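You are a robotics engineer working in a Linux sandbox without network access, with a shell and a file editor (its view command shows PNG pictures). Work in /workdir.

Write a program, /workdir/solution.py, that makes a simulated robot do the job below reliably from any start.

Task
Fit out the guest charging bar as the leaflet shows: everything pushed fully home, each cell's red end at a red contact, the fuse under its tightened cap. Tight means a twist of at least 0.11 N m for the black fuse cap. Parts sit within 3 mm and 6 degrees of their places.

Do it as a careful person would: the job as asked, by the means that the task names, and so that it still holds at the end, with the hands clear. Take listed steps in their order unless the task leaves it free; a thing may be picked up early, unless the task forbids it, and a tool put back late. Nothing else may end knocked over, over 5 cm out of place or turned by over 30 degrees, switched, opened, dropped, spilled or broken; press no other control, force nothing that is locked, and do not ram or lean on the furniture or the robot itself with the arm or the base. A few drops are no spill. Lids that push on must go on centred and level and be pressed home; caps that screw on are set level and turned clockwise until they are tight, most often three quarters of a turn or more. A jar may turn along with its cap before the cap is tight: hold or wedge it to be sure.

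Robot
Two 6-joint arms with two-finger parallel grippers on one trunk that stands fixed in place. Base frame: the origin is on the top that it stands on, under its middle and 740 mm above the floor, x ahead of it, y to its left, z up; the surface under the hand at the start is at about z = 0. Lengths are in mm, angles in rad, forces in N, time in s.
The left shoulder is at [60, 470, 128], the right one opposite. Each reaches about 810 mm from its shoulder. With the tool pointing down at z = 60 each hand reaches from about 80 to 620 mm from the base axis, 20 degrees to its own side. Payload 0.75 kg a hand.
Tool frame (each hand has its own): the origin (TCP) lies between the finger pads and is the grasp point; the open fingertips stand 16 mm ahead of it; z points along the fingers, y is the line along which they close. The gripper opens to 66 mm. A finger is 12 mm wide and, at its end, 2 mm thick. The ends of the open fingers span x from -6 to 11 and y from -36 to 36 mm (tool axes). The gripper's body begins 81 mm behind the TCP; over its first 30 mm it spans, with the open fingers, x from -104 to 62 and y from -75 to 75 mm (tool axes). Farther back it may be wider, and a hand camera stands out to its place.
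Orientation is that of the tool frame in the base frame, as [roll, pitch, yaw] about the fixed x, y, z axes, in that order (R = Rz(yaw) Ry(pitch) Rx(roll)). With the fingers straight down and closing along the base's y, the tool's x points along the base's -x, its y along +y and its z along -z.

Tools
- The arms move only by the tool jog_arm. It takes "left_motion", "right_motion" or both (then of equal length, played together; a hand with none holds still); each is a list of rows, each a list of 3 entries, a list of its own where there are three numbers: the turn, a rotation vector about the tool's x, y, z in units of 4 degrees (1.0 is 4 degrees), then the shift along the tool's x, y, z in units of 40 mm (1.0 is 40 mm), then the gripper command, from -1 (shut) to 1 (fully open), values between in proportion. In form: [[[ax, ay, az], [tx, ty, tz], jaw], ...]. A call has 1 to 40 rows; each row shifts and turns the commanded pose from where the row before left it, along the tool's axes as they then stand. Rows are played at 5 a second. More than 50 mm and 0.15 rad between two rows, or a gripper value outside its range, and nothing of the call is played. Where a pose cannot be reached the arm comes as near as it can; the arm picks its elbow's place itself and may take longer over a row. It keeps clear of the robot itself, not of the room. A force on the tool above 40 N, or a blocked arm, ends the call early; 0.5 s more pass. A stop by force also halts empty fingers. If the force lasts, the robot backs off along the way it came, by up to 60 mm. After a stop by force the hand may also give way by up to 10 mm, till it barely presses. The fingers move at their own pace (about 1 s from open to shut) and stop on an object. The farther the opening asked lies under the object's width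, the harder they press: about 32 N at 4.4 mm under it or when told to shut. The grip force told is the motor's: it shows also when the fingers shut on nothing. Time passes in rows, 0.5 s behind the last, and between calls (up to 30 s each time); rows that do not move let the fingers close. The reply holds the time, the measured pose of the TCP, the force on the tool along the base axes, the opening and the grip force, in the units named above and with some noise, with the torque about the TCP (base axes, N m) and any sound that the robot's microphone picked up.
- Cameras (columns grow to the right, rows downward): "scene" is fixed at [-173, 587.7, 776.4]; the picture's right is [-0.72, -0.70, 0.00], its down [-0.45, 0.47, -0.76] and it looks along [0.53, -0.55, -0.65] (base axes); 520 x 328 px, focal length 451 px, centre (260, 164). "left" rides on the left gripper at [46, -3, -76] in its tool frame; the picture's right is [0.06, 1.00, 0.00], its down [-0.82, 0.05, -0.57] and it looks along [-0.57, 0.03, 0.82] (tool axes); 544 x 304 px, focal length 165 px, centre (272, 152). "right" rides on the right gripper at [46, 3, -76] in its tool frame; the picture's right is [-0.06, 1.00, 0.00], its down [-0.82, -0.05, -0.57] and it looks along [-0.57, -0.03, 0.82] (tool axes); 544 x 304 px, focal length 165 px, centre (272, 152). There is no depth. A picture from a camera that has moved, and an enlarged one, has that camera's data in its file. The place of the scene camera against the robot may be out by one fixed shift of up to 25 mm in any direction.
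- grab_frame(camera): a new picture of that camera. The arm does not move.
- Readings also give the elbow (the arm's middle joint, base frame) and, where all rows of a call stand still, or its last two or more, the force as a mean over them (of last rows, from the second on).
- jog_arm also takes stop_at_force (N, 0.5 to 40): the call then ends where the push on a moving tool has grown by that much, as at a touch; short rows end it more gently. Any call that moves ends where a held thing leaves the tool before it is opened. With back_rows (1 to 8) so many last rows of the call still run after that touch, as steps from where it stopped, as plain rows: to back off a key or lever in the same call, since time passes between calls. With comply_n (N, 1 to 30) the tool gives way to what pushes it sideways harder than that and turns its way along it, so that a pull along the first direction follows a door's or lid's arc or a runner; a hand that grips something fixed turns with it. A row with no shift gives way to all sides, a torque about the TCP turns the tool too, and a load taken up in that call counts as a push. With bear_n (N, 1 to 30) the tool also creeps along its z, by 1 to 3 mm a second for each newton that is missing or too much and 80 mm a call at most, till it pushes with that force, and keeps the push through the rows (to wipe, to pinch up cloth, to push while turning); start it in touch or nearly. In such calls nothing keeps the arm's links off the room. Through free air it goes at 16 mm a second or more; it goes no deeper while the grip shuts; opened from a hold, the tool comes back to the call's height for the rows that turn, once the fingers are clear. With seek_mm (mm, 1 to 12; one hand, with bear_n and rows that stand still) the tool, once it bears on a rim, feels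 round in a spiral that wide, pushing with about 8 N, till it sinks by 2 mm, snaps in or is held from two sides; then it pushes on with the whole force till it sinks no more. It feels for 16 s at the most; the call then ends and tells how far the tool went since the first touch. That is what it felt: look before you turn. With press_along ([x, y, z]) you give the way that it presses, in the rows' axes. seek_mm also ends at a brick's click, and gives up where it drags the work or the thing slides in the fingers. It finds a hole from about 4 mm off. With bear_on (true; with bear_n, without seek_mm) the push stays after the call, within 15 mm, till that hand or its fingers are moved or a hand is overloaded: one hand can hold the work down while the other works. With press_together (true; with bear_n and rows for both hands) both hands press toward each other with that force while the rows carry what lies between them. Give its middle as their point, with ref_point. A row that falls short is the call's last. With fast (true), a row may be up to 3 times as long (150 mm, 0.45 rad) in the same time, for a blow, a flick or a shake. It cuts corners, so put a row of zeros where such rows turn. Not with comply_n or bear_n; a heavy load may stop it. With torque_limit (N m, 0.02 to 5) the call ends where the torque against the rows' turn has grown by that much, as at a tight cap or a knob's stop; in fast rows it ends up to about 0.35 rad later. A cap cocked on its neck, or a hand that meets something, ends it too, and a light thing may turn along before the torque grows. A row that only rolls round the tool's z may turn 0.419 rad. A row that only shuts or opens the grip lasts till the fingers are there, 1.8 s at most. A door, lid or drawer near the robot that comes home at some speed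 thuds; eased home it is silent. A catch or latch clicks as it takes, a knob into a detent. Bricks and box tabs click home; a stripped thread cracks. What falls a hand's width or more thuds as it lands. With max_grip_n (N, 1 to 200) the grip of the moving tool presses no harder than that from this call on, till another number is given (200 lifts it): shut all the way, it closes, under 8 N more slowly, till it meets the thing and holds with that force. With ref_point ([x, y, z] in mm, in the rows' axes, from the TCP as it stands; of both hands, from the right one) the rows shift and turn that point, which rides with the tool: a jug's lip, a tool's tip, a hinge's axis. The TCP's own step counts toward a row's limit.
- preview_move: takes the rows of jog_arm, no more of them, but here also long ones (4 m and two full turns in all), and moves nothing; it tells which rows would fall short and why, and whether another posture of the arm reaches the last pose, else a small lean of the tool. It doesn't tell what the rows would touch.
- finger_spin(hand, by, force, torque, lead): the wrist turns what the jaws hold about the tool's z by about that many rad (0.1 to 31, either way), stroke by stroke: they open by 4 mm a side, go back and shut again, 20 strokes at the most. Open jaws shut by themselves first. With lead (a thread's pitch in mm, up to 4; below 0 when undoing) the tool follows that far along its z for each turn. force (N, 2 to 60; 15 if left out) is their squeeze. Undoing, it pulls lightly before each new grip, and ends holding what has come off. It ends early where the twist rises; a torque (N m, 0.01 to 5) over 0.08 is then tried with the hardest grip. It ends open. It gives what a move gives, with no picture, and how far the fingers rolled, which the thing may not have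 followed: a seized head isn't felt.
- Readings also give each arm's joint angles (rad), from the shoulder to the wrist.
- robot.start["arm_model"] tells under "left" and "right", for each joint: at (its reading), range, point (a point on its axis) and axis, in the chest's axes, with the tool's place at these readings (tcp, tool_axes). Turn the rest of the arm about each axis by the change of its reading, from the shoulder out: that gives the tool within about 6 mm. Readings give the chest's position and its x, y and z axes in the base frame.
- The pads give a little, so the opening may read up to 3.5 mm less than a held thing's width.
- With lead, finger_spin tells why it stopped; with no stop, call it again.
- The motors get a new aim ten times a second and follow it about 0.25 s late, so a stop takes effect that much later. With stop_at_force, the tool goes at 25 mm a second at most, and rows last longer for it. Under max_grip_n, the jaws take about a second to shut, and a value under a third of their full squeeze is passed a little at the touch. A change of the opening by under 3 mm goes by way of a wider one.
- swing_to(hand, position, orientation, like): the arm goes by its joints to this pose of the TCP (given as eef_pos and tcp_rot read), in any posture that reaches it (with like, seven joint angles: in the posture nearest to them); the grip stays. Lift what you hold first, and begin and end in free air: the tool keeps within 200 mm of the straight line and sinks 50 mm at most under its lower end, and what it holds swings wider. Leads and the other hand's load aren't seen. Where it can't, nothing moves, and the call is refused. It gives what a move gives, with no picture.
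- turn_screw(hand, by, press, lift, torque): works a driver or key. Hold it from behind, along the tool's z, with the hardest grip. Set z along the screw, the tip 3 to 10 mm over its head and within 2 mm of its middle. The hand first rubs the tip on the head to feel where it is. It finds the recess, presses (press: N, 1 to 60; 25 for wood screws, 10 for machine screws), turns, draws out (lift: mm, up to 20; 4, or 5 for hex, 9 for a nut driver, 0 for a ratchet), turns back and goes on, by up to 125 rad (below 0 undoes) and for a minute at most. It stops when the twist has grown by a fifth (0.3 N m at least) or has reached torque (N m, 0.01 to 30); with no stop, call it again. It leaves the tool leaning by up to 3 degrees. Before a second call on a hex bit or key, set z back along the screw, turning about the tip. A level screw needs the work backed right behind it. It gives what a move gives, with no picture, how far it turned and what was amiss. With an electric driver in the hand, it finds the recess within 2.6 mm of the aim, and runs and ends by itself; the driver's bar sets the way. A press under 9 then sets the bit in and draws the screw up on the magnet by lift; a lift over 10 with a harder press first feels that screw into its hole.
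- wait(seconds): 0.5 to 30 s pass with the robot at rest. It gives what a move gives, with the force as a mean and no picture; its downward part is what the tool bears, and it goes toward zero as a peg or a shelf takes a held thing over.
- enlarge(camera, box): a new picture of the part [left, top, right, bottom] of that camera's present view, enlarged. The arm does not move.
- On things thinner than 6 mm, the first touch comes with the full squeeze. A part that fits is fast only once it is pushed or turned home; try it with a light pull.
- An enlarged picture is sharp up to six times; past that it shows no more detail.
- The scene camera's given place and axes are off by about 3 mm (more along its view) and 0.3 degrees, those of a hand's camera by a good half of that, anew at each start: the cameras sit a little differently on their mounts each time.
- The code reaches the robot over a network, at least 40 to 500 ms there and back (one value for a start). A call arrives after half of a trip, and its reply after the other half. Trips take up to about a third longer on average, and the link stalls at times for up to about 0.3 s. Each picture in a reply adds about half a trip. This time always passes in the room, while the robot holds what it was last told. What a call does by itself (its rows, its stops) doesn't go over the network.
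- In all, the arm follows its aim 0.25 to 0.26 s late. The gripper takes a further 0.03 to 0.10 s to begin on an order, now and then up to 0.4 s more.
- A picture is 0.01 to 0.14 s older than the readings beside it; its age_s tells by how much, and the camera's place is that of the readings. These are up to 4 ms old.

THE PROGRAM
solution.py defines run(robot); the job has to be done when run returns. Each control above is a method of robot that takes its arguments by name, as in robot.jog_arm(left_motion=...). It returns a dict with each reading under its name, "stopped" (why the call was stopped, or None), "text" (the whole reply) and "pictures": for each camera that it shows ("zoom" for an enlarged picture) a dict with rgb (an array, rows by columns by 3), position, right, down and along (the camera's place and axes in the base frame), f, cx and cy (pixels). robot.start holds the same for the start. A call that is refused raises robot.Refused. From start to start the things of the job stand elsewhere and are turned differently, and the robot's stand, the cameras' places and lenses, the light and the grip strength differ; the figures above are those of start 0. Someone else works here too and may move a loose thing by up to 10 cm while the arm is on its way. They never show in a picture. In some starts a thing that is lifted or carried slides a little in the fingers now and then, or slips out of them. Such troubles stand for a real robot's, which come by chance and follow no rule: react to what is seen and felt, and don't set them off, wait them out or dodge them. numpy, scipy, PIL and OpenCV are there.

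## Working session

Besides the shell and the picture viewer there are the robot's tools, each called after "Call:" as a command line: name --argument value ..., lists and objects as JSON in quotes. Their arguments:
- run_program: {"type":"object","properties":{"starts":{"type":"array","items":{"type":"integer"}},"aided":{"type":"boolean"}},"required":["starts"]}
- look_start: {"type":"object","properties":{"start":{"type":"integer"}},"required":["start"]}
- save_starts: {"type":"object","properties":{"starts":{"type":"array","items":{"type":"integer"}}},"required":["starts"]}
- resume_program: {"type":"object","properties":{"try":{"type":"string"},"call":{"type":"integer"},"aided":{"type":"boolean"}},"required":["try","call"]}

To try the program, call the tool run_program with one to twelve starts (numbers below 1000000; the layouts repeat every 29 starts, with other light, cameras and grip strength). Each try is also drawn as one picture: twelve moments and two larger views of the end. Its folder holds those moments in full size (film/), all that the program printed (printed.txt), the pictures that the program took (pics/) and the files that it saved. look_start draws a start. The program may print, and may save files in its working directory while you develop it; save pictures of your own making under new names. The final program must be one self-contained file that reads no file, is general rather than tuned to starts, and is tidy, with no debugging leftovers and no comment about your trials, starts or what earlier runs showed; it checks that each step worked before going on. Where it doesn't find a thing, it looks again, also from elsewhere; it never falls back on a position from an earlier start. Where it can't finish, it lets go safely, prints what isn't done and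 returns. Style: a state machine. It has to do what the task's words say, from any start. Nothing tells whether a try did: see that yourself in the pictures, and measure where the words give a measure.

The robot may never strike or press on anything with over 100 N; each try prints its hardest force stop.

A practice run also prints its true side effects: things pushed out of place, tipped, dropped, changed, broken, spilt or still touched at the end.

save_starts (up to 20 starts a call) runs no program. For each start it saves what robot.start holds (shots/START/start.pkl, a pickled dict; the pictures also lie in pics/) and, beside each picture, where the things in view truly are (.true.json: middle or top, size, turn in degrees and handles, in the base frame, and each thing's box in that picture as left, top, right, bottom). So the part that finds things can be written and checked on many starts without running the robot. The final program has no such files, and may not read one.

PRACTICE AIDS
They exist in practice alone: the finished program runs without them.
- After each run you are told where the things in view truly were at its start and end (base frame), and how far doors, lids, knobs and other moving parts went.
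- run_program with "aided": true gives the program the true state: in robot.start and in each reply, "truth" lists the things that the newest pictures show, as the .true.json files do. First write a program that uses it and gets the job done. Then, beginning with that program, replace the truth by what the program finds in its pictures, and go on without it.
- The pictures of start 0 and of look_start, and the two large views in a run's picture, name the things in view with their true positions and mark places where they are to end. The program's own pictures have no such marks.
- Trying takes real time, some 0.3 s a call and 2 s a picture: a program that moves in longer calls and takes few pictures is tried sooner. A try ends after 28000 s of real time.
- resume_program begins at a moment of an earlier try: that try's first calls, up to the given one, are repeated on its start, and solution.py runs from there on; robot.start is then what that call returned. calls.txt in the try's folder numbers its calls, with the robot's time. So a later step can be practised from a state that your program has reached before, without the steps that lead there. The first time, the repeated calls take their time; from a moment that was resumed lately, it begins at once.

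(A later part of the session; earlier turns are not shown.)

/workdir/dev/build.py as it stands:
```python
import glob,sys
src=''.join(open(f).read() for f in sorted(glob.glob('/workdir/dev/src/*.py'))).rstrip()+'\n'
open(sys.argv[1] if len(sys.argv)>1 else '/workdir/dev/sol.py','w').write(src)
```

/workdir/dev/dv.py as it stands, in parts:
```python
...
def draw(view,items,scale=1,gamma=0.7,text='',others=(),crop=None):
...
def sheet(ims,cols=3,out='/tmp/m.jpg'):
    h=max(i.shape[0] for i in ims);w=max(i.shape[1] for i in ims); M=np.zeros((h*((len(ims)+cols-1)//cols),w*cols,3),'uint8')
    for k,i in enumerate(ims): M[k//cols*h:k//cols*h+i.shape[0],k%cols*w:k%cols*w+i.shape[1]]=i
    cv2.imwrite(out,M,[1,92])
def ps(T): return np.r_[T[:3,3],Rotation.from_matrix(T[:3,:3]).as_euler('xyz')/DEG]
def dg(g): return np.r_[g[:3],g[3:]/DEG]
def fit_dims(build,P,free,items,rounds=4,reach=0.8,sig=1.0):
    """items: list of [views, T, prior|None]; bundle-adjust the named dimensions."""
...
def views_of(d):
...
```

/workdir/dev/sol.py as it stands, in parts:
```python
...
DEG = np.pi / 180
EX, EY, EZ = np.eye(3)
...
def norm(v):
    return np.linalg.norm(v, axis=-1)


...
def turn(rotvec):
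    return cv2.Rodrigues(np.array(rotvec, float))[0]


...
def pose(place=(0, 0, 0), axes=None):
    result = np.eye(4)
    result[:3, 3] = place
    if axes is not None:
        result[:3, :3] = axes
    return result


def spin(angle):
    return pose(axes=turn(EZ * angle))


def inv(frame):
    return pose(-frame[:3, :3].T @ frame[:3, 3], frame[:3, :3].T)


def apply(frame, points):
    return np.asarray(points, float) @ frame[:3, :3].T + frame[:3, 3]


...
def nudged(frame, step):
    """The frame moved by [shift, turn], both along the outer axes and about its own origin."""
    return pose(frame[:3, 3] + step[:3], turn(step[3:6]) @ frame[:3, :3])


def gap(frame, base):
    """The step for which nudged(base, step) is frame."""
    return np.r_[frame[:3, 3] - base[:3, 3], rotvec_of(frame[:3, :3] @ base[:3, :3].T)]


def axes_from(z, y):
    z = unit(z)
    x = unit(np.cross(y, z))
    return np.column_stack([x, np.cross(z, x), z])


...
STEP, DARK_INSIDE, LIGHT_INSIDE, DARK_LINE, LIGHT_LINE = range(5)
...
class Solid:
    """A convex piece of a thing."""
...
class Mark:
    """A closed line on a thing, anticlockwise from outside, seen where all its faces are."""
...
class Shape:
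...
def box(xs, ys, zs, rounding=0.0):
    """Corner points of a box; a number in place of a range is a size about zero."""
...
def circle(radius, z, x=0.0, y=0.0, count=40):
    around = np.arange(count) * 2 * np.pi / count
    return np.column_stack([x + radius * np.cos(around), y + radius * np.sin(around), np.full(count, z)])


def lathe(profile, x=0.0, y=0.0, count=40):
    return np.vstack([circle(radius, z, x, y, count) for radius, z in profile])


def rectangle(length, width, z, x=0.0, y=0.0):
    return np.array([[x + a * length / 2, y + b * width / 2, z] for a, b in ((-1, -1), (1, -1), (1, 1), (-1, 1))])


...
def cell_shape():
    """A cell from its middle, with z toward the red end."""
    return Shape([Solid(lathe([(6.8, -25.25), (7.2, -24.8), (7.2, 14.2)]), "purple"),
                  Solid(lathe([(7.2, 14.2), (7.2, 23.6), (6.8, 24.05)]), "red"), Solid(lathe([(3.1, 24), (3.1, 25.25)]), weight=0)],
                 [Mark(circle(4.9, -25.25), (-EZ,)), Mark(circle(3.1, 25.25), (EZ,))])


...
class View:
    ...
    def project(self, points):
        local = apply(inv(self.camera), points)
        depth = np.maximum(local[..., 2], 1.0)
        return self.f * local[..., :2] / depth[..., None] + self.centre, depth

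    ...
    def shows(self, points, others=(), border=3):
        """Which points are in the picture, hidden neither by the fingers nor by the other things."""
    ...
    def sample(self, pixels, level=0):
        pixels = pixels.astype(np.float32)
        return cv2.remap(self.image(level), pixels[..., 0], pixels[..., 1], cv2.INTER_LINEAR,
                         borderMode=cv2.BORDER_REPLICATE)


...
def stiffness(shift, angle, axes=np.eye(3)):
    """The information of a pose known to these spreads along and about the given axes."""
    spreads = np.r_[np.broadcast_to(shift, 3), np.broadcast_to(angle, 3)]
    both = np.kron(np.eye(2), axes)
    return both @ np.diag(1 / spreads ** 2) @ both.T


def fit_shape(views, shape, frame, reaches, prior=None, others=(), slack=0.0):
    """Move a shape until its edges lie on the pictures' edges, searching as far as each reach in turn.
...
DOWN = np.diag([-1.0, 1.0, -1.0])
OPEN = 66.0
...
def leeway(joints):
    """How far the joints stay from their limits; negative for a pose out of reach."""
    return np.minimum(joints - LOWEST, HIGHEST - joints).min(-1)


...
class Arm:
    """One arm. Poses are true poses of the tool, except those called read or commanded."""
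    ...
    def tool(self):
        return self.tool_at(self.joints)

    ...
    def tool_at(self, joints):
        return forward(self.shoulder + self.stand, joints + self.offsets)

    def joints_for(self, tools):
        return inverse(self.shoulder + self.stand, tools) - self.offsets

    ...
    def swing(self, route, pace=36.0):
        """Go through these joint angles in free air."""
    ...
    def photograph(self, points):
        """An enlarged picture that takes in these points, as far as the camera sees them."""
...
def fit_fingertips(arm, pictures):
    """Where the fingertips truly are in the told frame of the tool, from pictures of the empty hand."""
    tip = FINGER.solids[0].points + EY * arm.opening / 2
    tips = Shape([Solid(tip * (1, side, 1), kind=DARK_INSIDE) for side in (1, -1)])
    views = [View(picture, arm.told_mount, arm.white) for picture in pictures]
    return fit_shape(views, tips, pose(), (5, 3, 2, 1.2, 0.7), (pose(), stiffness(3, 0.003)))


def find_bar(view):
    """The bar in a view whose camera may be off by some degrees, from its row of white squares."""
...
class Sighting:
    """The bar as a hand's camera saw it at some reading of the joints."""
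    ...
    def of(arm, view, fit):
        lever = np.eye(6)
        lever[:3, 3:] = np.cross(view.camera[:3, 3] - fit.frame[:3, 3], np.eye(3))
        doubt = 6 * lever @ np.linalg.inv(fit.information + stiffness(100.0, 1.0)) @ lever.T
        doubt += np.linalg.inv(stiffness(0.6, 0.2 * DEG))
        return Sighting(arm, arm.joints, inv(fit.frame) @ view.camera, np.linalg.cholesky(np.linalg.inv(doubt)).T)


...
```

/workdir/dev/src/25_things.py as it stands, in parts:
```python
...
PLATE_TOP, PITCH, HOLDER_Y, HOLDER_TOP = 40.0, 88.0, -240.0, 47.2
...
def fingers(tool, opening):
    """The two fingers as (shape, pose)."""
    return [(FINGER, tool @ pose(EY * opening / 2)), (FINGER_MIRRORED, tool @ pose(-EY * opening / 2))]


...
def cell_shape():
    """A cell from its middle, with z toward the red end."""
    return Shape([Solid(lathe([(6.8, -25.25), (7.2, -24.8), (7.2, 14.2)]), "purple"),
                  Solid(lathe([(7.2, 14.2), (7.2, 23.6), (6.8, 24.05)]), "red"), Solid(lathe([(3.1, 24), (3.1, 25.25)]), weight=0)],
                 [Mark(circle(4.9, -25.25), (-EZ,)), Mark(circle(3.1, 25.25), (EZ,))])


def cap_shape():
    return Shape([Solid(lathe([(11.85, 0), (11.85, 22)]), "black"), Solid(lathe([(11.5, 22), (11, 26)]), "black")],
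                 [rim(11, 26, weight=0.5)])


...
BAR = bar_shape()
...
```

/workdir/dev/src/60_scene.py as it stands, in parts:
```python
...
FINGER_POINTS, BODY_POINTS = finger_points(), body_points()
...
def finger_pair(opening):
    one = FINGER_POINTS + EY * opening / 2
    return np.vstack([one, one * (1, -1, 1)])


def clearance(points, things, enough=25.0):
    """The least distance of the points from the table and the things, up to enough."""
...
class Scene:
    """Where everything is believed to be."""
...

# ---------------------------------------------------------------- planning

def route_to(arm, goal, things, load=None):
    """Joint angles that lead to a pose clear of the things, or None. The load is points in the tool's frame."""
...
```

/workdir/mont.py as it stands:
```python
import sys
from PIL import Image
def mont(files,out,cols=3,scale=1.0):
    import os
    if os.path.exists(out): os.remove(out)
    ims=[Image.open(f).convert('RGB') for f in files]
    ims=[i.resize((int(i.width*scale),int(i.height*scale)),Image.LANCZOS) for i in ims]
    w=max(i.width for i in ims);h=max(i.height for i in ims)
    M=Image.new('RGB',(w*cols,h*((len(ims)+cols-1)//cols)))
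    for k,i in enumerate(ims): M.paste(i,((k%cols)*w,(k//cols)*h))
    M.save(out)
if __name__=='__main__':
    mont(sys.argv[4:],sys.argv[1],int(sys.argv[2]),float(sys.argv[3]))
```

```bash
cd /workdir/runs; for s in 54 25; do echo == $s; sed -n '/JOB/,$p' 014_start$s/log.txt | sed -n '/fuse cap\|purple/,$p' | sed 's/  */ /g' | cut -c1-430; done; grep -A8 -h "approach\|resync" 014_start83/log.txt | sed 's/  */ /g' | cut -c1-300; python3 ../mont.py /tmp/m.jpg 3 0.8 014_start112/v068*.jpg 014_start112/v079*.jpg 014_start112/v098*.jpg 014_start141/v063*.jpg 014_start141/v086*.jpg 014_start141/v100*.jpg $(ls 014_start25/v*touch*.jpg | sed -n '1p;4p') $(ls 014_start25/v*done*.jpg | tail -1)
```

```text
== 54
[49 75s] see fuse cap [ 324.18 -283.53 2.38 0.3 0.13 -1.93] 0.55
[51 77s] see fuse cap [ 323.92 -283.71 2.73 0.7 0.24 -6.53] 0.47
[53 80s] miss [ 1.56 0.25 -1.48]
[55 83s] miss [1.24 1.77 0.9 ]
[56 84s] grip 24 ([-6.9, -5.4, 1.5], 23.0, []) 20.3
[57 86s] lift [ 0.34 -1.5 1.96] ([1.6, -0.4, -7.5], 23.0, [])
[57 86s] held [ 0.17 -1.06 24.32 -179.69 0.29 -120. ]
[59 88s] high fuse cap held d [-0.45 1.06 2.03 0.01 -0.07 -0.52] 0.52 base d [ 0.37 -0.12 0.63] 0.91 105 rel [ 0.32 -2.15 40.2 -0.38 0.55 -0. ]
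[61 90s] low fuse cap held d [ 0.2 -0.01 -0.6 -0.01 -0.14 -0.14] 0.48 base d [0.15 0.01 0.03] 0.87 93 rel [ 1.73 0.21 22.97 0.22 -0.63 0. ]
[66 96s] hover (0, 0) 5 [ 0.36 -0.81 16.27 -0.06 0.05 0.04]
[67 97s] peck [-0.29 -0.62 5.19 -0.06 -0.08 0.09] IN ([1.3, 0.6, 5.9], 23.0, [])
[68 97s] near fuse cap held d [-0.12 -0.04 0.46 0.1 0.12 0.13] 0.56 base d [-0.17 -0.36 0.08] 0.82 63 rel [ 0.4 0.09 4.46 -0.2 -0.23 0. ]
[70 100s] press 4 [-0.57 -0.88 -2.29 -0.41 -0.12 0.03] ([0.1, -1.8, 0.9], 23.0, [])
[71 101s] eased [-0.6 -0.77 -2.39 -0.36 -0.02 0.03] ([-1.8, -2.1, -2.5], 23.0, [])
[72 101s] set fuse cap held d [-0.53 0.05 0.38 -0.11 -0.9 -0.1 ] 0.58 base d [ 0.12 -0.3 0.04] 0.85 61 rel [ 0.1 0.29 -2.75 0.47 -0.55 -0. ]
[73 171s] spin 69.8 [ 288.74 -223.04 75.85 -179.78 1.01 63.48] ([4.6, 3.4, 0.7], 66.0, ['fingers rolled: 10.681', 'strokes: 6'])
[75 273s] spin 102.0 [ 292.24 -221.54 63.93 -178.39 -0.47 165.48] ([1.1, 1.3, 0.7], 66.0, ['fingers rolled: 9.32', 'strokes: 5', 'stopped: the twist at the wrist rose to the torque asked for'])
[77 285s] spin 12.0 [ 292.31 -221.72 63.82 -178.27 -0.14 159.05] ([2.0, 1.1, -0.5], 35.8, ['fingers rolled: 0.0', 'strokes: 2', 'stopped: the twist at the wrist rose to the torque asked for'])
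[82 290s] done fuse cap held d [ 2.65 0.36 -3.61 -1.64 0.85 -0.54] 0.55 base d [-1.04 -0.26 -0.23] 0.87 247 rel [-0. 0.3 -6.92 -0.06 -0.28 0. ]
== 25
[51 91s] see purple cell [ 473.04 -128.69 33.38 -8.07 88.92 80.93] 0.50
[53 94s] see purple cell [ 472.77 -128.64 32.38 -5. 87.15 83.68] 0.46
[55 98s] miss [-0.32 -0.57 -0.6 ]
[56 100s] miss [-0.62 -0.08 0.12]
[57 101s] grip 14.1 ([14.0, 11.2, 0.0], 12.9, []) 29.5
[58 103s] lift [1.06 0.48 3.79] ([4.9, 3.3, -5.9], 12.9, [])
[60 106s] high purple cell held d [-3.26 -1.27 2.8 -0.49 -2.99 0.84] 0.31 base d [ 0.08 -1.03 0.02] 0.65 241 rel [ 3.35 4.6 39.17 2.8 0.01 -0.7 ]
[62 108s] low purple cell held d [-0.19 -0.68 0.25 -0.31 -0.36 -1.91] 0.30 base d [ 0.65 -0.29 0.14] 0.63 153 rel [ 0.2 0.64 22.93 0.72 0.02 2.12]
[67 116s] hover (0, 0) 5 [-0.69 -1.73 13.34 -0.43 0.29 0.04]
[68 118s] peck [-0.71 0.72 2.48 0.05 -0.36 0.08] IN ([1.7, 2.1, 7.1], 12.9, [])
[69 118s] touch purple cell held d [ 0.01 0.05 -0.03 -0.13 0.38 -0.77] 0.32 base d [-0.04 0.07 0.27] 0.56 203 rel [-1.81 -0.04 2.21 -0.34 -0. 0.85]
[70 120s] press 4 [-0.89 1.08 0.38 -0.22 -0.17 0.86] ([4.3, 7.3, 9.3], 12.9, [])
[71 121s] press 8 [ 0.06 1.64 -0.77 -0.05 -0.33 0.76] ([-0.9, -3.9, 2.5], 12.9, [])
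[72 123s] press 16 [ 0.38 1.45 -1.25 0.01 -0.39 0.76] ([4.4, 6.5, 12.0], 13.3, [])
[73 124s] eased [ 0.88 2.4 -0.02 0.18 -0.38 0.65] ([1.9, 3.1, -0.2], 13.3, [])
[77 130s] done purple cell held d [ 0.42 0.09 -3.27 0.2 3.8 -1.46] 0.39 base d [-0.51 0.64 -0.24] 0.66 466 rel [-0.04 0.94 3.53 -3.34 -0.07 1.86]
[79 136s] see purple cell [ 436.32 -131.62 34.02 2.1 88.67 -89.06] 0.60
[81 139s] see purple cell [ 436.7 -131.26 35.35 13.72 87.97 -77.46] 0.52
[83 144s] miss [-1.03 -0.18 -1.52]
[84 145s] miss [-0.32 -0.38 -1.01]
[85 147s] grip 14.1 ([11.2, 9.9, -0.3], 13.1, []) 29.5
[86 149s] lift [0.69 2.28 5.65] ([-0.5, -1.0, -7.1], 13.1, [])
[88 155s] high purple cell held d [-2.5 0.35 5.12 -0.69 -1.61 0.84] 0.37 base d [ 0.41 -0.81 0.24] 0.57 263 rel [ 1.4 3.93 49.35 2.68 -0.02 -1.4 ]
[90 158s] low purple cell held d [-0.56 -0.02 1. -0.38 -1.61 0.55] 0.36 base d [ 0.23 -0.1 0.08] 0.41 179 rel [-0.67 -0.42 22.26 2.12 -0. -0.68]
[93 163s] hover (0, 0) 3 [ 0.19 0.03 14.44 -0.06 0.06 -0.11]
[94 165s] peck [ 0.19 0.07 1.07 0.05 0.06 -0.03] IN ([3.4, 5.9, 7.5], 13.1, [])
[95 165s] touch purple cell held d [-1.27 -0.05 1.78 -0.7 2.69 -0.64] 0.34 base d [ 0. -0.54 -0.48] 0.47 164 rel [-0.58 1.02 -0.96 -3.14 -0.03 0.53]
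[96 167s] press 4 [-0.13 1.83 -0.81 -3.2 -0.03 0.63] ([3.3, 6.1, 5.0], 13.1, [])
[97 169s] press 8 [ 0.66 1.56 -2.29 -3.13 -0.23 0.36] ([0.0, -1.8, 4.5], 12.9, [])
[98 170s] press 16 [ 1.32 1.52 -3.85 -3. -0.41 0.48] ([6.4, 13.6, 17.3], 13.1, [])
[99 172s] eased [ 1.21 1.86 -3.62 -2.89 -0.4 0.48] ([-2.9, -4.4, -1.9], 13.1, [])
[103 178s] done purple cell held d [ 0.63 0.16 2.7 0.43 3.92 -0.73] 0.31 base d [-0.29 0.11 -0.04] 0.52 351 rel [ 0.66 0.42 -6.54 -6.8 -0.11 0.92]
[32 56s] approach 12 [-0.68 0.45 1.98 0.15 -0.72 1.2 -0.19 -0.73 1.19 -0.21 0.18 0.59 -0.55 -0.01 -0.42]
[41 69s] approach 12 [-0.57 0.33 0.48 0.8 -0.14 0.39 -0.67 0.59 -1.02 -0.16 -1.29 1.39 0.17 -0.51 1.39]
[50 82s] approach 12 [ 0.09 0.29 0.19 -0.14 0.2 -0.51 -0.1 -0.22 0.09 -0.66 0.52 -0.11 -0.96 0.71 -0.32]
[59 96s] approach 25 [ 1.15 -1.95 -0.61 -0.43 0.56 1.58 0.04 -0.14 -0.51 0.45 -1.14 0.7 -0.13 1.05 0.87]
[68 109s] approach 25 [-0.43 -0.27 -0.52 0.03 -0.5 0.48 -0.23 0.61 -0.52 0.04 0.17 -0.12 -0.47 -0.13 1.67]
[77 123s] approach 25 [ 1.15 -1.01 -0.71 0.43 -0.71 -0.61 -0.06 0.05 -0.01 -0.44 0.86 0.29 -0.08 -0.23 1.58]
[86 134s] approach 6 [-0.18 -0.36 -1.1 0.42 -0.04 1.29 0.38 -0.4 -1. -0.08 -0.16 -0. -0.38 -0.01 -0.01]
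[95 146s] approach 6 [ 0.45 0.36 0.09 -1.34 -0.57 0.29 0.86 -0.96 -0.61 0.23 -0.79 -0.11 -0.34 -0.2 -0.12]
[104 157s] approach 6 [ 0.32 0.17 0.29 -0.14 0.43 -0.92 0.22 -0.35 1.39 -0.44 -0.04 1.59 0.62 0.25 0.28]
[114 173s] approach 12 [-0.94 -1.2 -2.29 0.23 -0.24 -0.74 0.21 -1.27 0.96 0.14 -0.16 0.3 0.25 0.3 0.7 ]
[123 187s] approach 12 [ 0.22 0.49 -0.45 -0.34 -0.25 -0.2 0.35 0.35 -0.3 0.24 0.54 -0.03 -0.07 0.58 1.26]
[132 200s] approach 12 [ 0.11 0.13 0.34 0.31 -0.27 -0.55 -0.33 0.21 0.2 -0.4 0.49 -0.76 -0.38 -0.15 0.54]
[141 215s] approach 25 [ 0.16 -1.67 0.63 0.65 0.82 1.34 -0.26 -0.59 -2.47 -0.99 0.76 0.6 -0.05 0.73 -0.46]
[150 229s] approach 25 [-1.17 -1.59 0.72 0.58 0.35 -0.3 0.12 -0.48 -0.05 -0.12 0.31 -0.01 0.13 0.45 -0.45]
[159 243s] approach 25 [ 0.03 -0.83 0.74 -0.23 1.08 -0.1 0.9 -0.23 0.43 0.59 0.05 -0.7 0.19 -1.39 2.39]
[168 255s] approach 6 [-0.51 0.63 -2.07 0.05 -0.11 1.08 -0.17 1.28 -0.01 0.16 -1.06 0.4 0.05 -0.7 -0.32]
[177 267s] approach 6 [-0.4 0.8 -0.7 -0.6 0.59 -0.58 0.41 0.39 -0.08 -1.05 -1.39 0.76 -0.46 0.07 0.34]
[186 279s] approach 6 [ 0.29 -1.22 0.13 0.68 0.64 -0.14 -0.05 0.45 0.12 -0.03 0.62 0.24 0. 0.58 0.46]
[187 280s] resync 0.8 [ 0. 0.7 -0.7 -0.03 0.12 0.19] ([0.4, -1.1, 4.7], 66.0, [])
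[188 280s] every row is in reach [257.9 187.3 128.4 176.41 50.42 174.87] [257.9 188. 127.7 176.47 50.31 175.1 ]
```

View /tmp/m.jpg

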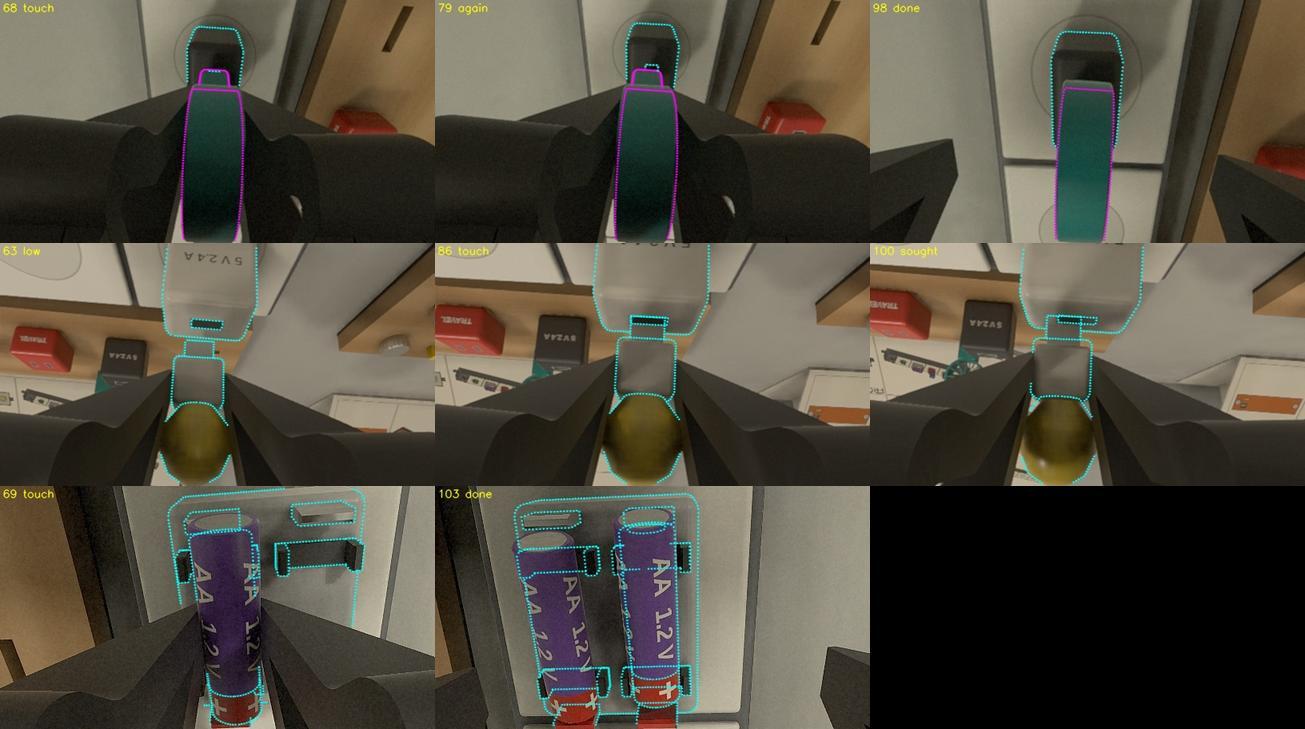

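```bash
cd /workdir/dev
cat > t_cell.py <<'E'
from dv import *
V=[v for v in views_of('../runs/014_start25') if v.items[0]=='purple cell']
S=cell_shape(); ims=[]
for v in V:
    if v.tag in('pick','high','low'):
        ims.append(draw(v,[(S,v.items[1])],1.0,text=f'{v.n} {v.tag}'))
sheet(ims[1:4]+ims[5:8],3)
E
python3 t_cell.py
```

```text
(no output)
```

View /tmp/m.jpg

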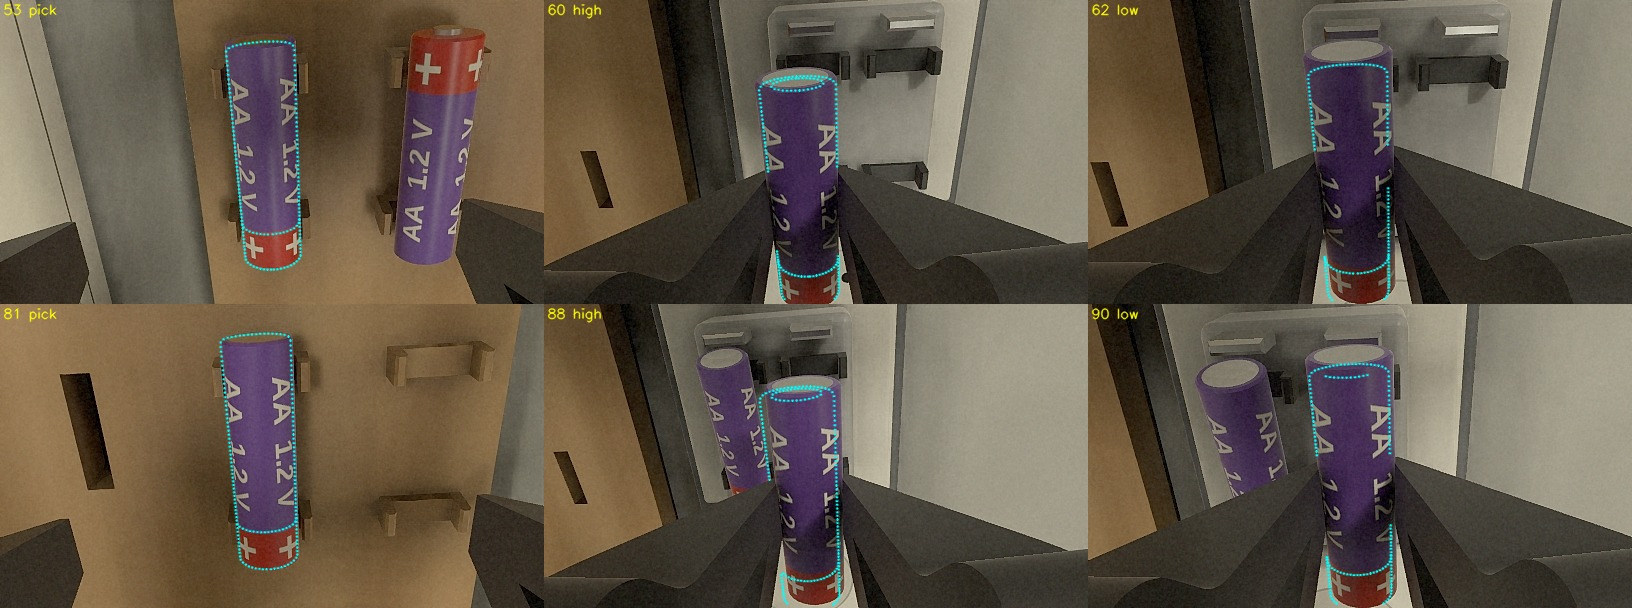

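```bash
cd /workdir/dev; grep -A2 "== purple" ../tab.txt | cut -c1-120; cat > t_cell.py <<'E'
from dv import *
V=[v for d in ('014_start25','011_start54','011_start83','011_start112','011_start141','011_start25') for v in views_of('../runs/'+d) if v.items and v.items[0]=='purple cell']
def cell(r=7.2,rd=5.9,zd=-25.25,ze=-25.0,ch=0.4,zb=14.2,zr=24.05,rn=3.1,zn=25.25):
    return Shape([Solid(lathe([(r-ch, ze), (r, ze+ch), (r, zb)]), "purple"),
                  Solid(lathe([(r, zb), (r, zr-ch), (r-ch, zr)]), "red"), Solid(lathe([(rn, zr), (rn, zn)]), weight=0)],
                 [Mark(circle(rd, zd)[::-1], (-EZ,),STEP,1.5), Mark(circle(rn, zn), (EZ,))])
items=[]; 
for k,v in enumerate(V):
    if v.tag=='pick' and V[k-1].tag=='pick': items.append([[v],v.items[1],None])
    if v.tag=='high':
        H=inv(v.tool)@v.items[1]
    if v.tag in('high','low'): items.append([[v],v.tool@H,None])
S=cell(); rng=np.random.default_rng(0)
for it in items:
    fs=[fit_shape(it[0],S,nudged(it[1],rng.normal(0,1,6)*[1,1,1,.04,.04,.04]),(1.5,1,.6,.4,.3),(it[1],stiffness(3,.1))) for _ in range(14)]
    f=max(fs,key=lambda f:f.support); print(it[0][0].n,round(f.support,2),np.sort([g.support for g in fs])[::3],dg(gap(f.frame,it[1]))); it[1]=f.frame; it[2]=(f.frame,stiffness(3,.1))
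P=fit_dims(cell,dict(r=7.2,rd=5.9,zd=-25.25,ze=-25.0,ch=0.4,zb=14.2,zr=24.05,rn=3.1,zn=25.25),['r','rd','ze','ch','zb','rn'],items,6,0.35)
S=cell(**P); sheet([draw(it[0][0],[(S,it[1])],1.3,text=f'{it[0][0].n}',crop=400) for it in items[:12]],4)
E
python3 t_cell.py
```

```text
== purple cell
   0 centre=[389.0, -185.0, 35.0] size=[50.0, 14.0, 15.0] yaw=-90.0 tilt=4 foot_top_z=[28.0, 43.0]
   0 centre=[427.0, -185.0, 35.0] size=[50.0, 14.0, 15.0] yaw=90.0 tilt=4 foot_top_z=[28.0, 43.0]
53 0.46 [0.35 0.4  0.46 0.46 0.46] [-0.28  0.18 -1.44  3.06 -0.12 -0.46]
60 0.52 [0.16 0.29 0.31 0.33 0.52] [ 0.1  -2.37  3.76 -3.21 -1.93  0.18]
62 0.51 [0.23 0.28 0.29 0.3  0.51] [ 0.08 -2.05  3.63 -2.65 -1.34  0.13]
81 0.57 [0.12 0.44 0.45 0.53 0.57] [ 0.44  1.03  2.86  1.23 -1.67 -0.01]
88 0.43 [0.16 0.18 0.25 0.36 0.43] [-1.28  1.97 -5.64  2.42  1.93 -0.72]
90 0.55 [0.16 0.2  0.21 0.27 0.36] [-1.27 -2.22  0.63 -2.8  -0.92 -0.01]
83 0.47 [0.16 0.45 0.45 0.46 0.47] [-0.23 -1.36  1.57 -3.17  1.61  0.12]
91 0.55 [0.09 0.27 0.38 0.53 0.55] [ 1.19 -1.24  1.55 -2.36 -2.2   0.26]
93 0.54 [0.09 0.21 0.37 0.53 0.54] [ 1.18 -1.23  1.51 -2.4  -2.08  0.21]
r=7.17(0.02) rd=5.75(0.04) ze=-24.90(0.07) ch=0.15(0.15) zb=14.17(0.11) rn=3.10(1.00) sup [0.46 0.49 0.52 0.55 0.37 0.57 0.52 0.55 0.55]
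```

View /tmp/m.jpg

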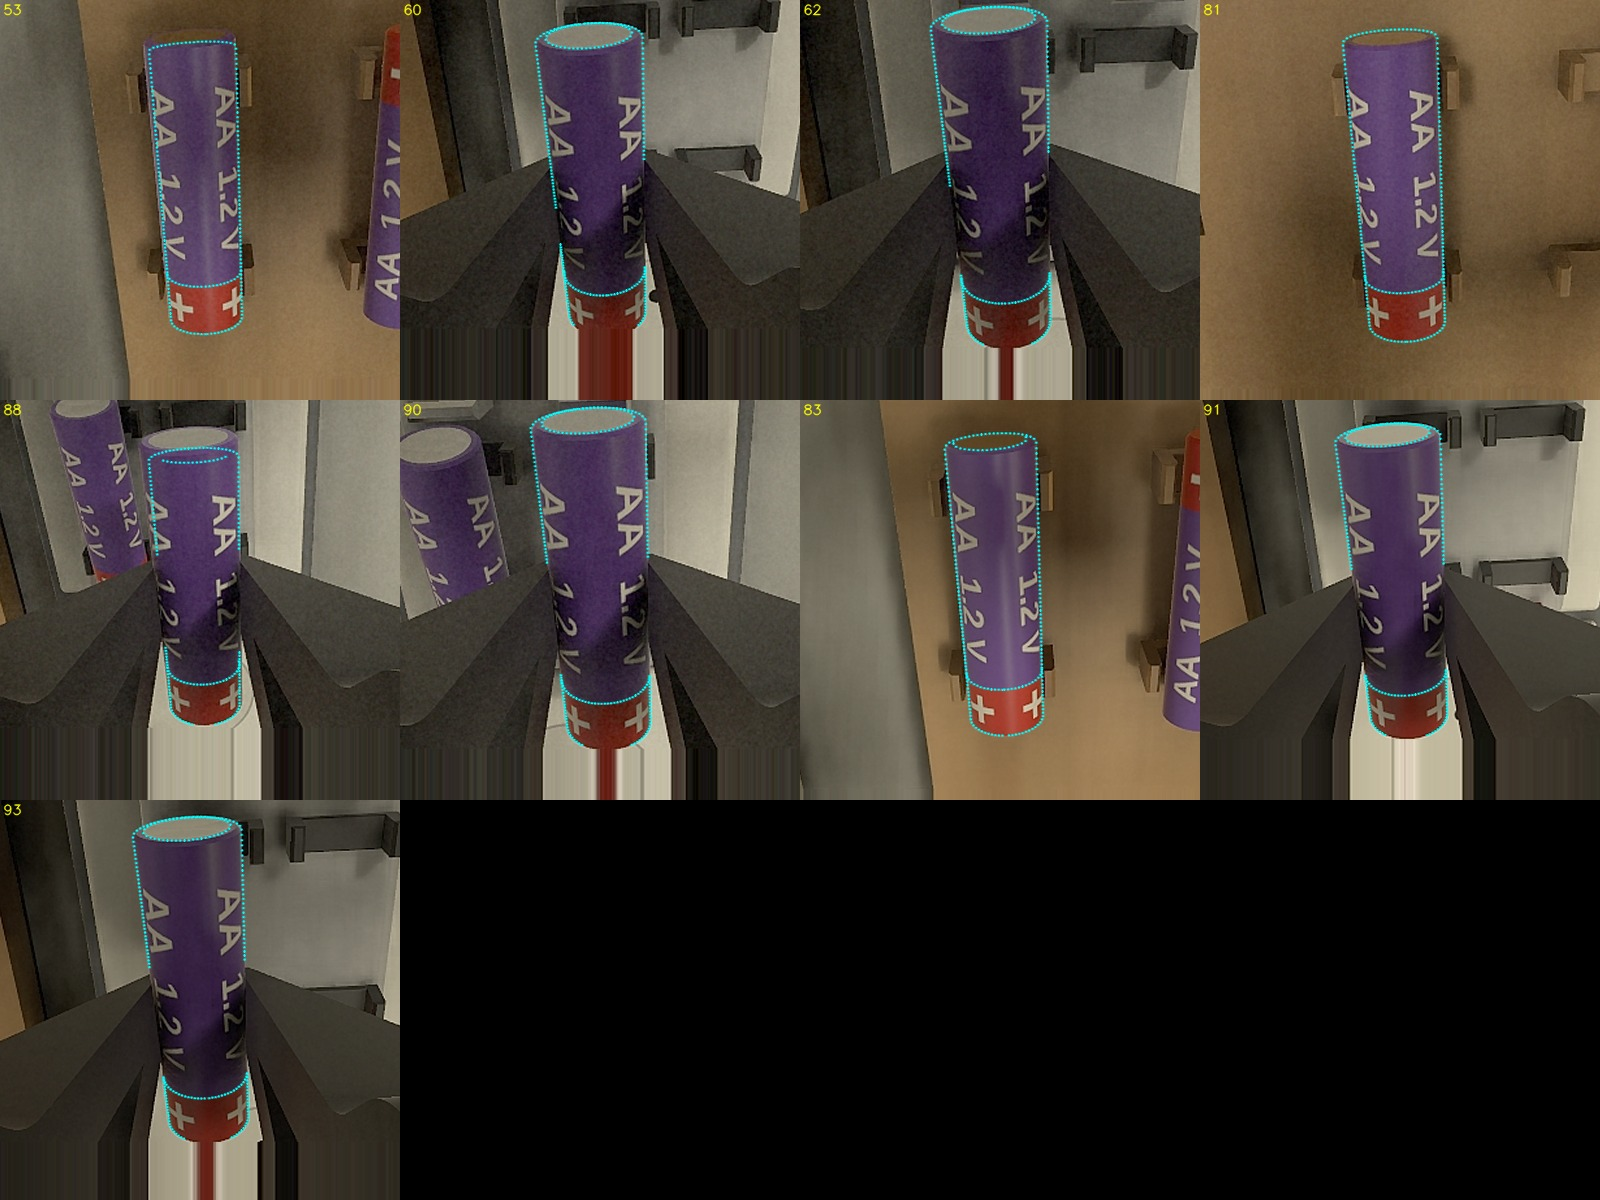

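```bash
cd /workdir/dev
python3 - <<'E'
p='src/25_things.py'; s=open(p).read()
a=s.index('    return Shape([Solid(lathe([(6.8, -25.25)'); b=s.index('def cap_shape')
s=s[:a]+'''    return Shape([Solid(lathe([(7, -24.9), (7.18, -24.7), (7.18, 14.2)]), "purple"),
                  Solid(lathe([(7.18, 14.2), (7.18, 23.85), (7, 24.05)]), "red"), Solid(lathe([(3.1, 24), (3.1, 25.25)]), weight=0)],
                 [Mark(circle(5.75, -25.25), (-EZ,), STEP, 1.5), Mark(circle(3.1, 25.25), (EZ,))])


'''+s[b:]
open(p,'w').write(s)
p='src/60_scene.py'; s=open(p).read()
a=s.index('# ---------------------------------------------------------------- planning')
open('src/70_plan.py','w').write(s[a:]+'''

def viewpoints(arm, target, distance):
    """Poses of the tool from which its camera sees a point clear of the fingers."""
    ways = [EZ] + [turn(EZ * bearing * DEG) @ turn(EY * slant * DEG) @ EZ
                   for slant in (10, 20, 30, 42, 55) for bearing in range(0, 360, 30)]
    eyes = np.array([pose(target + distance * way, axes_from(-way, EY)) for way in ways])
    rolls = np.array([spin(roll * DEG) for roll in range(0, 360, 30)])
    sight = pose(arm.mount[:3, 3], turn(EY * -9 * DEG))
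    return (eyes[:, None] @ rolls @ inv(sight)).reshape(-1, 4, 4)


''')
open(p,'w').write(s[:a])
E
cat > src/80_job.py <<'E'
# ---------------------------------------------------------------- the job

class Setback(Exception):
    """A step did not work."""


class Job:
    def __init__(self, robot):
        self.robot = robot
        self.arms = [Arm(robot, "left"), Arm(robot, "right")]
        self.scene = Scene()
        self.sightings = []

    def park(self, arm):
        home = pose((230, arm.sign * 480, 260), DOWN)
        if norm(arm.tool[:3, 3] - home[:3, 3]) > 60:
            arm.swing(route_to(arm, home, self.scene.things()) or [arm.joints_for(home)])

    def travel(self, arm, route):
        self.park(self.arms[arm is self.arms[0]])
        if arm.swing(route):
            raise Setback("the arm was stopped on its way")

    def look_at(self, target, distance, points, dislike):
        """Bring a camera to the least disliked place from which it sees the target, and photograph the points."""
        things, options = self.scene.things(), []
        for arm in self.arms:
            tools = viewpoints(arm, target, distance)
            joints = arm.joints_for(tools)
            costs = dislike(tools @ arm.mount) + 0.15 * np.abs(joints - arm.joints).sum(1)
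            options += [(costs[k], arm, tools[k]) for k in np.flatnonzero(leeway(joints) > 0.08)]
        for _, arm, tool in sorted(options, key=lambda option: option[0]):
            if clearance(apply(tool, np.vstack([finger_pair(OPEN), BODY_POINTS])), things) > 22:
                route = route_to(arm, tool, things)
                if route:
                    self.travel(arm, route)
                    return arm, arm.photograph(points)
        return None, None

    def sight_bar(self, arm, view, reaches):
        """Add what a view shows of the bar to the calibration."""
        bar = self.scene.bar
        fit = None if bar is None else fit_shape([view], BAR, bar, reaches)
        if reaches[0] > 10 and (fit is None or fit.support < 0.62):
            found = find_bar(view)
            fit = found if found and (fit is None or found.frame[:3, 1] @ bar[:3, 1] > 0 and found.support > fit.support) else fit
        if fit is None or fit.support < 0.5 or fit.length < 600:
            return None
        self.sightings.append(Sighting.of(arm, view, fit))
        bar = pose(fit.frame[:3, 3] * (1, 1, 0), axes_from(EZ, fit.frame[:3, 1])) if bar is None else bar
        self.scene.bar = calibrate(self.arms, self.sightings, bar, 100.0)
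        return fit

    def calibrate(self):
        for arm in self.arms:
            self.park(arm)
        for arm in self.arms:
            good = 0
            for x, y, z, yaw in ((240, 130, 270, 0), (300, 190, 230, -75), (330, 100, 200, 50),
                                 (260, 20, 250, 0), (200, 60, 280, -20), (340, 260, 260, -30)):
                self.travel(arm, [arm.joints_for(pose((x, arm.sign * y, z), turn(EZ * arm.sign * yaw * DEG) @ DOWN))])
                if arm.mount is arm.told_mount:
                    tips = fit_fingertips(arm, [arm.photograph(apply(arm.tool, box(20, 84, (-8, 20)))).picture])
                    arm.mount = inv(tips.frame) @ arm.told_mount if tips.support > 0.4 else arm.mount
                bar = self.scene.bar
                view = arm.photograph(box((150, 380), (-380, 380), 80) if bar is None else apply(bar, box(160, (-290, 260), (30, 40))))
                fit = self.sight_bar(arm, view, (25, 16, 12, 9, 6, 4, 2.5, 1.5))
                if fit:
                    plates = apply(fit.frame, np.vstack([rectangle(64, 64, PLATE_TOP, y=k * PITCH) for k in range(-2, 3)]))
                    pixels = view.project(plates[view.shows(plates)])[0]
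                    arm.white = np.percentile(view.sample(pixels[None])[0] * view.white, 75, axis=0)
                    good += 1
                if good == 3:
                    break
            if good < 2:
                raise Setback("the bar is not to be seen")


E
python3 build.py
cat > ../solution.py <<'E'
import sys; sys.path.insert(0,'/workdir/dev')
from dv import *; from rec import Rec
def run(robot):
    R=Rec(robot); J=Job(R); J.calibrate(); sc=J.scene; out=[]
    R.log('bar',ps(sc.bar),len(J.sightings),[a.offsets/DEG for a in J.arms])
    sc.leaflets=[sc.bar@pose((330,y,0)) for y in (-800,-400,0,400,800)]
    for side in (-1,1):
        for x,y in ((-60,100),(-60,300),(95,300),(95,100),(250,100),(250,300)):
            t=apply(sc.bar,(x,side*y-10,20))
            arm,v=J.look_at(t,310,t+box(200,420,0),lambda c:6*norm(c[:,:2,3]-t[:2])/310+3*(1-c[:,1,0]))
            if v is None: R.log('no view',t); continue
            out.append(('survey',arm.side,arm.joints,v.picture,arm.opening)); f=J.sight_bar(arm,v,(6,4,2.5,1.5))
            R.log(t,arm.side,ps(v.camera),v.f,f and (f.support,f.length),ps(sc.bar))
            if x>0: out.append(('wide',arm.side,arm.joints,R.grab_frame(camera=arm.side)['pictures'][arm.side],arm.opening))
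    A={a.side:a for a in J.arms}
    pickle.dump(dict(bar=sc.bar,arms={a.side:(a.offsets,a.stand,a.mount,a.white) for a in J.arms},start=robot.start,
        views=[(tag,s,A[s].tool_at(q),p,o) for tag,s,q,p,o in out]),open('survey.pkl','wb'))
E
```

```text
(no output)
```

Call:
run_program --starts '[0,7,22]'

```text
start 0: the program ran to its end; ended at 69 s after 50 calls; force stops 0; side effects: none; picture: runs/015_start0/film.png
truly, at the start (base frame, mm): ceramic fuse middle [378.0, -245.0, 20.0], turned 90.0 degrees; white usb charger middle [295.0, -12.0, 28.0], turned 90.0 degrees; black usb charger middle [266.0, 238.0, 19.0], turned 64.0 degrees; red travel adaptor middle [348.0, 0.0, 29.0], turned 90.0 degrees; silver battery charger middle [348.0, -90.0, 34.0], turned 90.0 degrees; green blanking plug middle [294.0, 88.0, 14.0], turned -89.0 degrees; yellow night light middle [291.0, -134.0, 30.0], turned -39.0 degrees; teal mini fan middle [416.0, 35.0, 55.0], turned 90.0 degrees; blue flat-pin charger middle [293.0, -250.0, 23.0], turned -178.0 degrees; purple cell middle [389.0, -185.0, 35.0], turned -90.0 degrees; purple cell middle [427.0, -185.0, 35.0], turned 90.0 degrees; black fuse cap middle [319.0, -377.0, 13.0], turned -1.0 degrees; orange case lid middle [370.0, 580.0, 9.0], turned -90.0 degrees; power bank leaflet middle [574.0, 580.0, 133.0], turned -90.0 degrees; yellow disc middle [370.0, -470.0, 13.0], turned -70.0 degrees; small parts block middle [280.0, 345.0, 10.0], turned -90.0 degrees
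truly, at the end (base frame, mm): white usb charger middle [295.0, -12.0, 28.0], turned 90.0 degrees; black usb charger middle [266.0, 238.0, 19.0], turned 64.0 degrees; red travel adaptor middle [348.0, 0.0, 29.0], turned 90.0 degrees; silver battery charger middle [348.0, -90.0, 34.0], turned 90.0 degrees; green blanking plug middle [294.0, 88.0, 14.0], turned -89.0 degrees; yellow night light middle [291.0, -134.0, 30.0], turned -39.0 degrees; teal mini fan middle [416.0, 35.0, 55.0], turned 90.0 degrees; blue flat-pin charger middle [293.0, -250.0, 23.0], turned -178.0 degrees; purple cell middle [389.0, -185.0, 35.0], turned -90.0 degrees; purple cell middle [427.0, -185.0, 35.0], turned 90.0 degrees; black fuse cap middle [319.0, -377.0, 13.0], turned -1.0 degrees; blue disc middle [240.0, -470.0, 16.0], turned -70.0 degrees; yellow disc middle [370.0, -470.0, 13.0], turned -70.0 degrees; winder foot middle [250.0, -640.0, 58.0], turned -90.0 degrees; orange bearing ring middle [375.0, -565.0, 6.0], turned 90.0 degrees; thumb screw middle [268.0, 313.0, 19.0], turned 90.0 degrees

start 7: the program ran to its end; ended at 65 s after 50 calls; force stops 0; side effects: none; picture: runs/015_start7/film.png
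truly, at the start (base frame, mm): white usb charger middle [398.0, 100.0, 35.0], turned 90.0 degrees; black usb charger middle [344.0, -210.0, 25.0], turned 90.0 degrees; red travel adaptor middle [350.0, -55.0, 25.0], turned -90.0 degrees; silver battery charger middle [379.0, -406.0, 29.0], turned -168.0 degrees; green blanking plug middle [468.0, -377.0, 19.0], turned 109.0 degrees; yellow night light middle [344.0, -143.0, 11.0], turned 171.0 degrees; teal mini fan middle [466.0, -15.0, 55.0], turned 90.0 degrees; blue flat-pin charger middle [466.0, -95.0, 31.0], turned 90.0 degrees; purple cell middle [458.0, -276.0, 31.0], turned -98.0 degrees; purple cell middle [478.0, -235.0, 35.0], turned 90.0 degrees; black fuse cap middle [570.0, -384.0, 13.0], turned 17.0 degrees; plug block middle [428.0, -90.0, 18.0], turned -90.0 degrees; thumb screw middle [318.0, 263.0, 19.0], turned 90.0 degrees; thumb screw middle [362.0, 263.0, 19.0], turned 90.0 degrees; blue disc middle [290.0, -520.0, 16.0], turned -70.0 degrees; yellow disc middle [420.0, -520.0, 13.0], turned -70.0 degrees
truly, at the end (base frame, mm): white usb charger middle [398.0, 100.0, 35.0], turned 90.0 degrees; black usb charger middle [344.0, -210.0, 25.0], turned 90.0 degrees; red travel adaptor middle [350.0, -55.0, 25.0], turned -90.0 degrees; silver battery charger middle [379.0, -406.0, 29.0], turned -168.0 degrees; green blanking plug middle [468.0, -377.0, 19.0], turned 109.0 degrees; yellow night light middle [344.0, -143.0, 11.0], turned 171.0 degrees; teal mini fan middle [466.0, -15.0, 55.0], turned 90.0 degrees; blue flat-pin charger middle [466.0, -95.0, 31.0], turned 90.0 degrees; purple cell middle [458.0, -276.0, 31.0], turned -98.0 degrees; purple cell middle [478.0, -235.0,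 35.0], turned 90.0 degrees; black fuse cap middle [570.0, -384.0, 13.0], turned 17.0 degrees; blue disc middle [290.0, -520.0, 16.0], turned -70.0 degrees; yellow fuse middle [366.0, 309.0, 23.0], turned -90.0 degrees; circuit board middle [316.0, 309.0, 24.0], turned -90.0 degrees; small parts block middle [330.0, 295.0, 10.0], turned -90.0 degrees; yellow disc middle [420.0, -520.0, 13.0], turned -70.0 degrees

start 22: the program ran to its end; ended at 77 s after 50 calls; force stops 0; side effects: none; picture: runs/015_start22/film.png
truly, at the start (base frame, mm): white usb charger middle [345.0, 225.0, 28.0], turned 90.0 degrees; black usb charger middle [518.0, 145.0, 21.0], turned -90.0 degrees; red travel adaptor middle [398.0, 100.0, 29.0], turned 90.0 degrees; silver battery charger middle [464.0, 337.0, 29.0], turned 117.0 degrees; green blanking plug middle [342.0, -58.0, 14.0], turned -90.0 degrees; yellow night light middle [376.0, 335.0, 30.0], turned -129.0 degrees; teal mini fan middle [466.0, 135.0, 55.0], turned 90.0 degrees; blue flat-pin charger middle [348.0, -164.0, 28.0], turned 31.0 degrees; purple cell middle [440.0, -85.0, 35.0], turned -90.0 degrees; purple cell middle [478.0, -85.0, 35.0], turned 90.0 degrees; black fuse cap middle [462.0, -223.0, 13.0], turned 142.0 degrees; plug block middle [428.0, 60.0, 18.0], turned -90.0 degrees; charging bar leaflet middle [629.0, 40.0, 133.0], turned -90.0 degrees; thumb screw middle [318.0, 413.0, 19.0], turned 90.0 degrees; blue disc middle [290.0, -370.0, 16.0], turned -70.0 degrees; thumb screw middle [362.0, 413.0, 19.0], turned 90.0 degrees
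truly, at the end (base frame, mm): white usb charger middle [345.0, 225.0, 28.0], turned 90.0 degrees; black usb charger middle [518.0, 145.0, 21.0], turned -90.0 degrees; red travel adaptor middle [398.0, 100.0, 29.0], turned 90.0 degrees; silver battery charger middle [464.0, 337.0, 29.0], turned 117.0 degrees; green blanking plug middle [342.0, -58.0, 14.0], turned -90.0 degrees; yellow night light middle [376.0, 335.0, 30.0], turned -129.0 degrees; teal mini fan middle [466.0, 135.0, 55.0], turned 90.0 degrees; blue flat-pin charger middle [348.0, -164.0, 28.0], turned 31.0 degrees; purple cell middle [440.0, -85.0, 35.0], turned -90.0 degrees; purple cell middle [478.0, -85.0, 35.0], turned 90.0 degrees; black fuse cap middle [462.0, -223.0, 13.0], turned 142.0 degrees; winder foot middle [300.0, -540.0, 58.0], turned -90.0 degrees; blue disc middle [290.0, -370.0, 16.0], turned -70.0 degrees; thumb screw middle [362.0, 413.0, 19.0], turned 90.0 degrees; thumb screw middle [318.0, 413.0, 19.0], turned 90.0 degrees; orange bearing ring middle [425.0, -465.0, 6.0], turned 90.0 degrees
```

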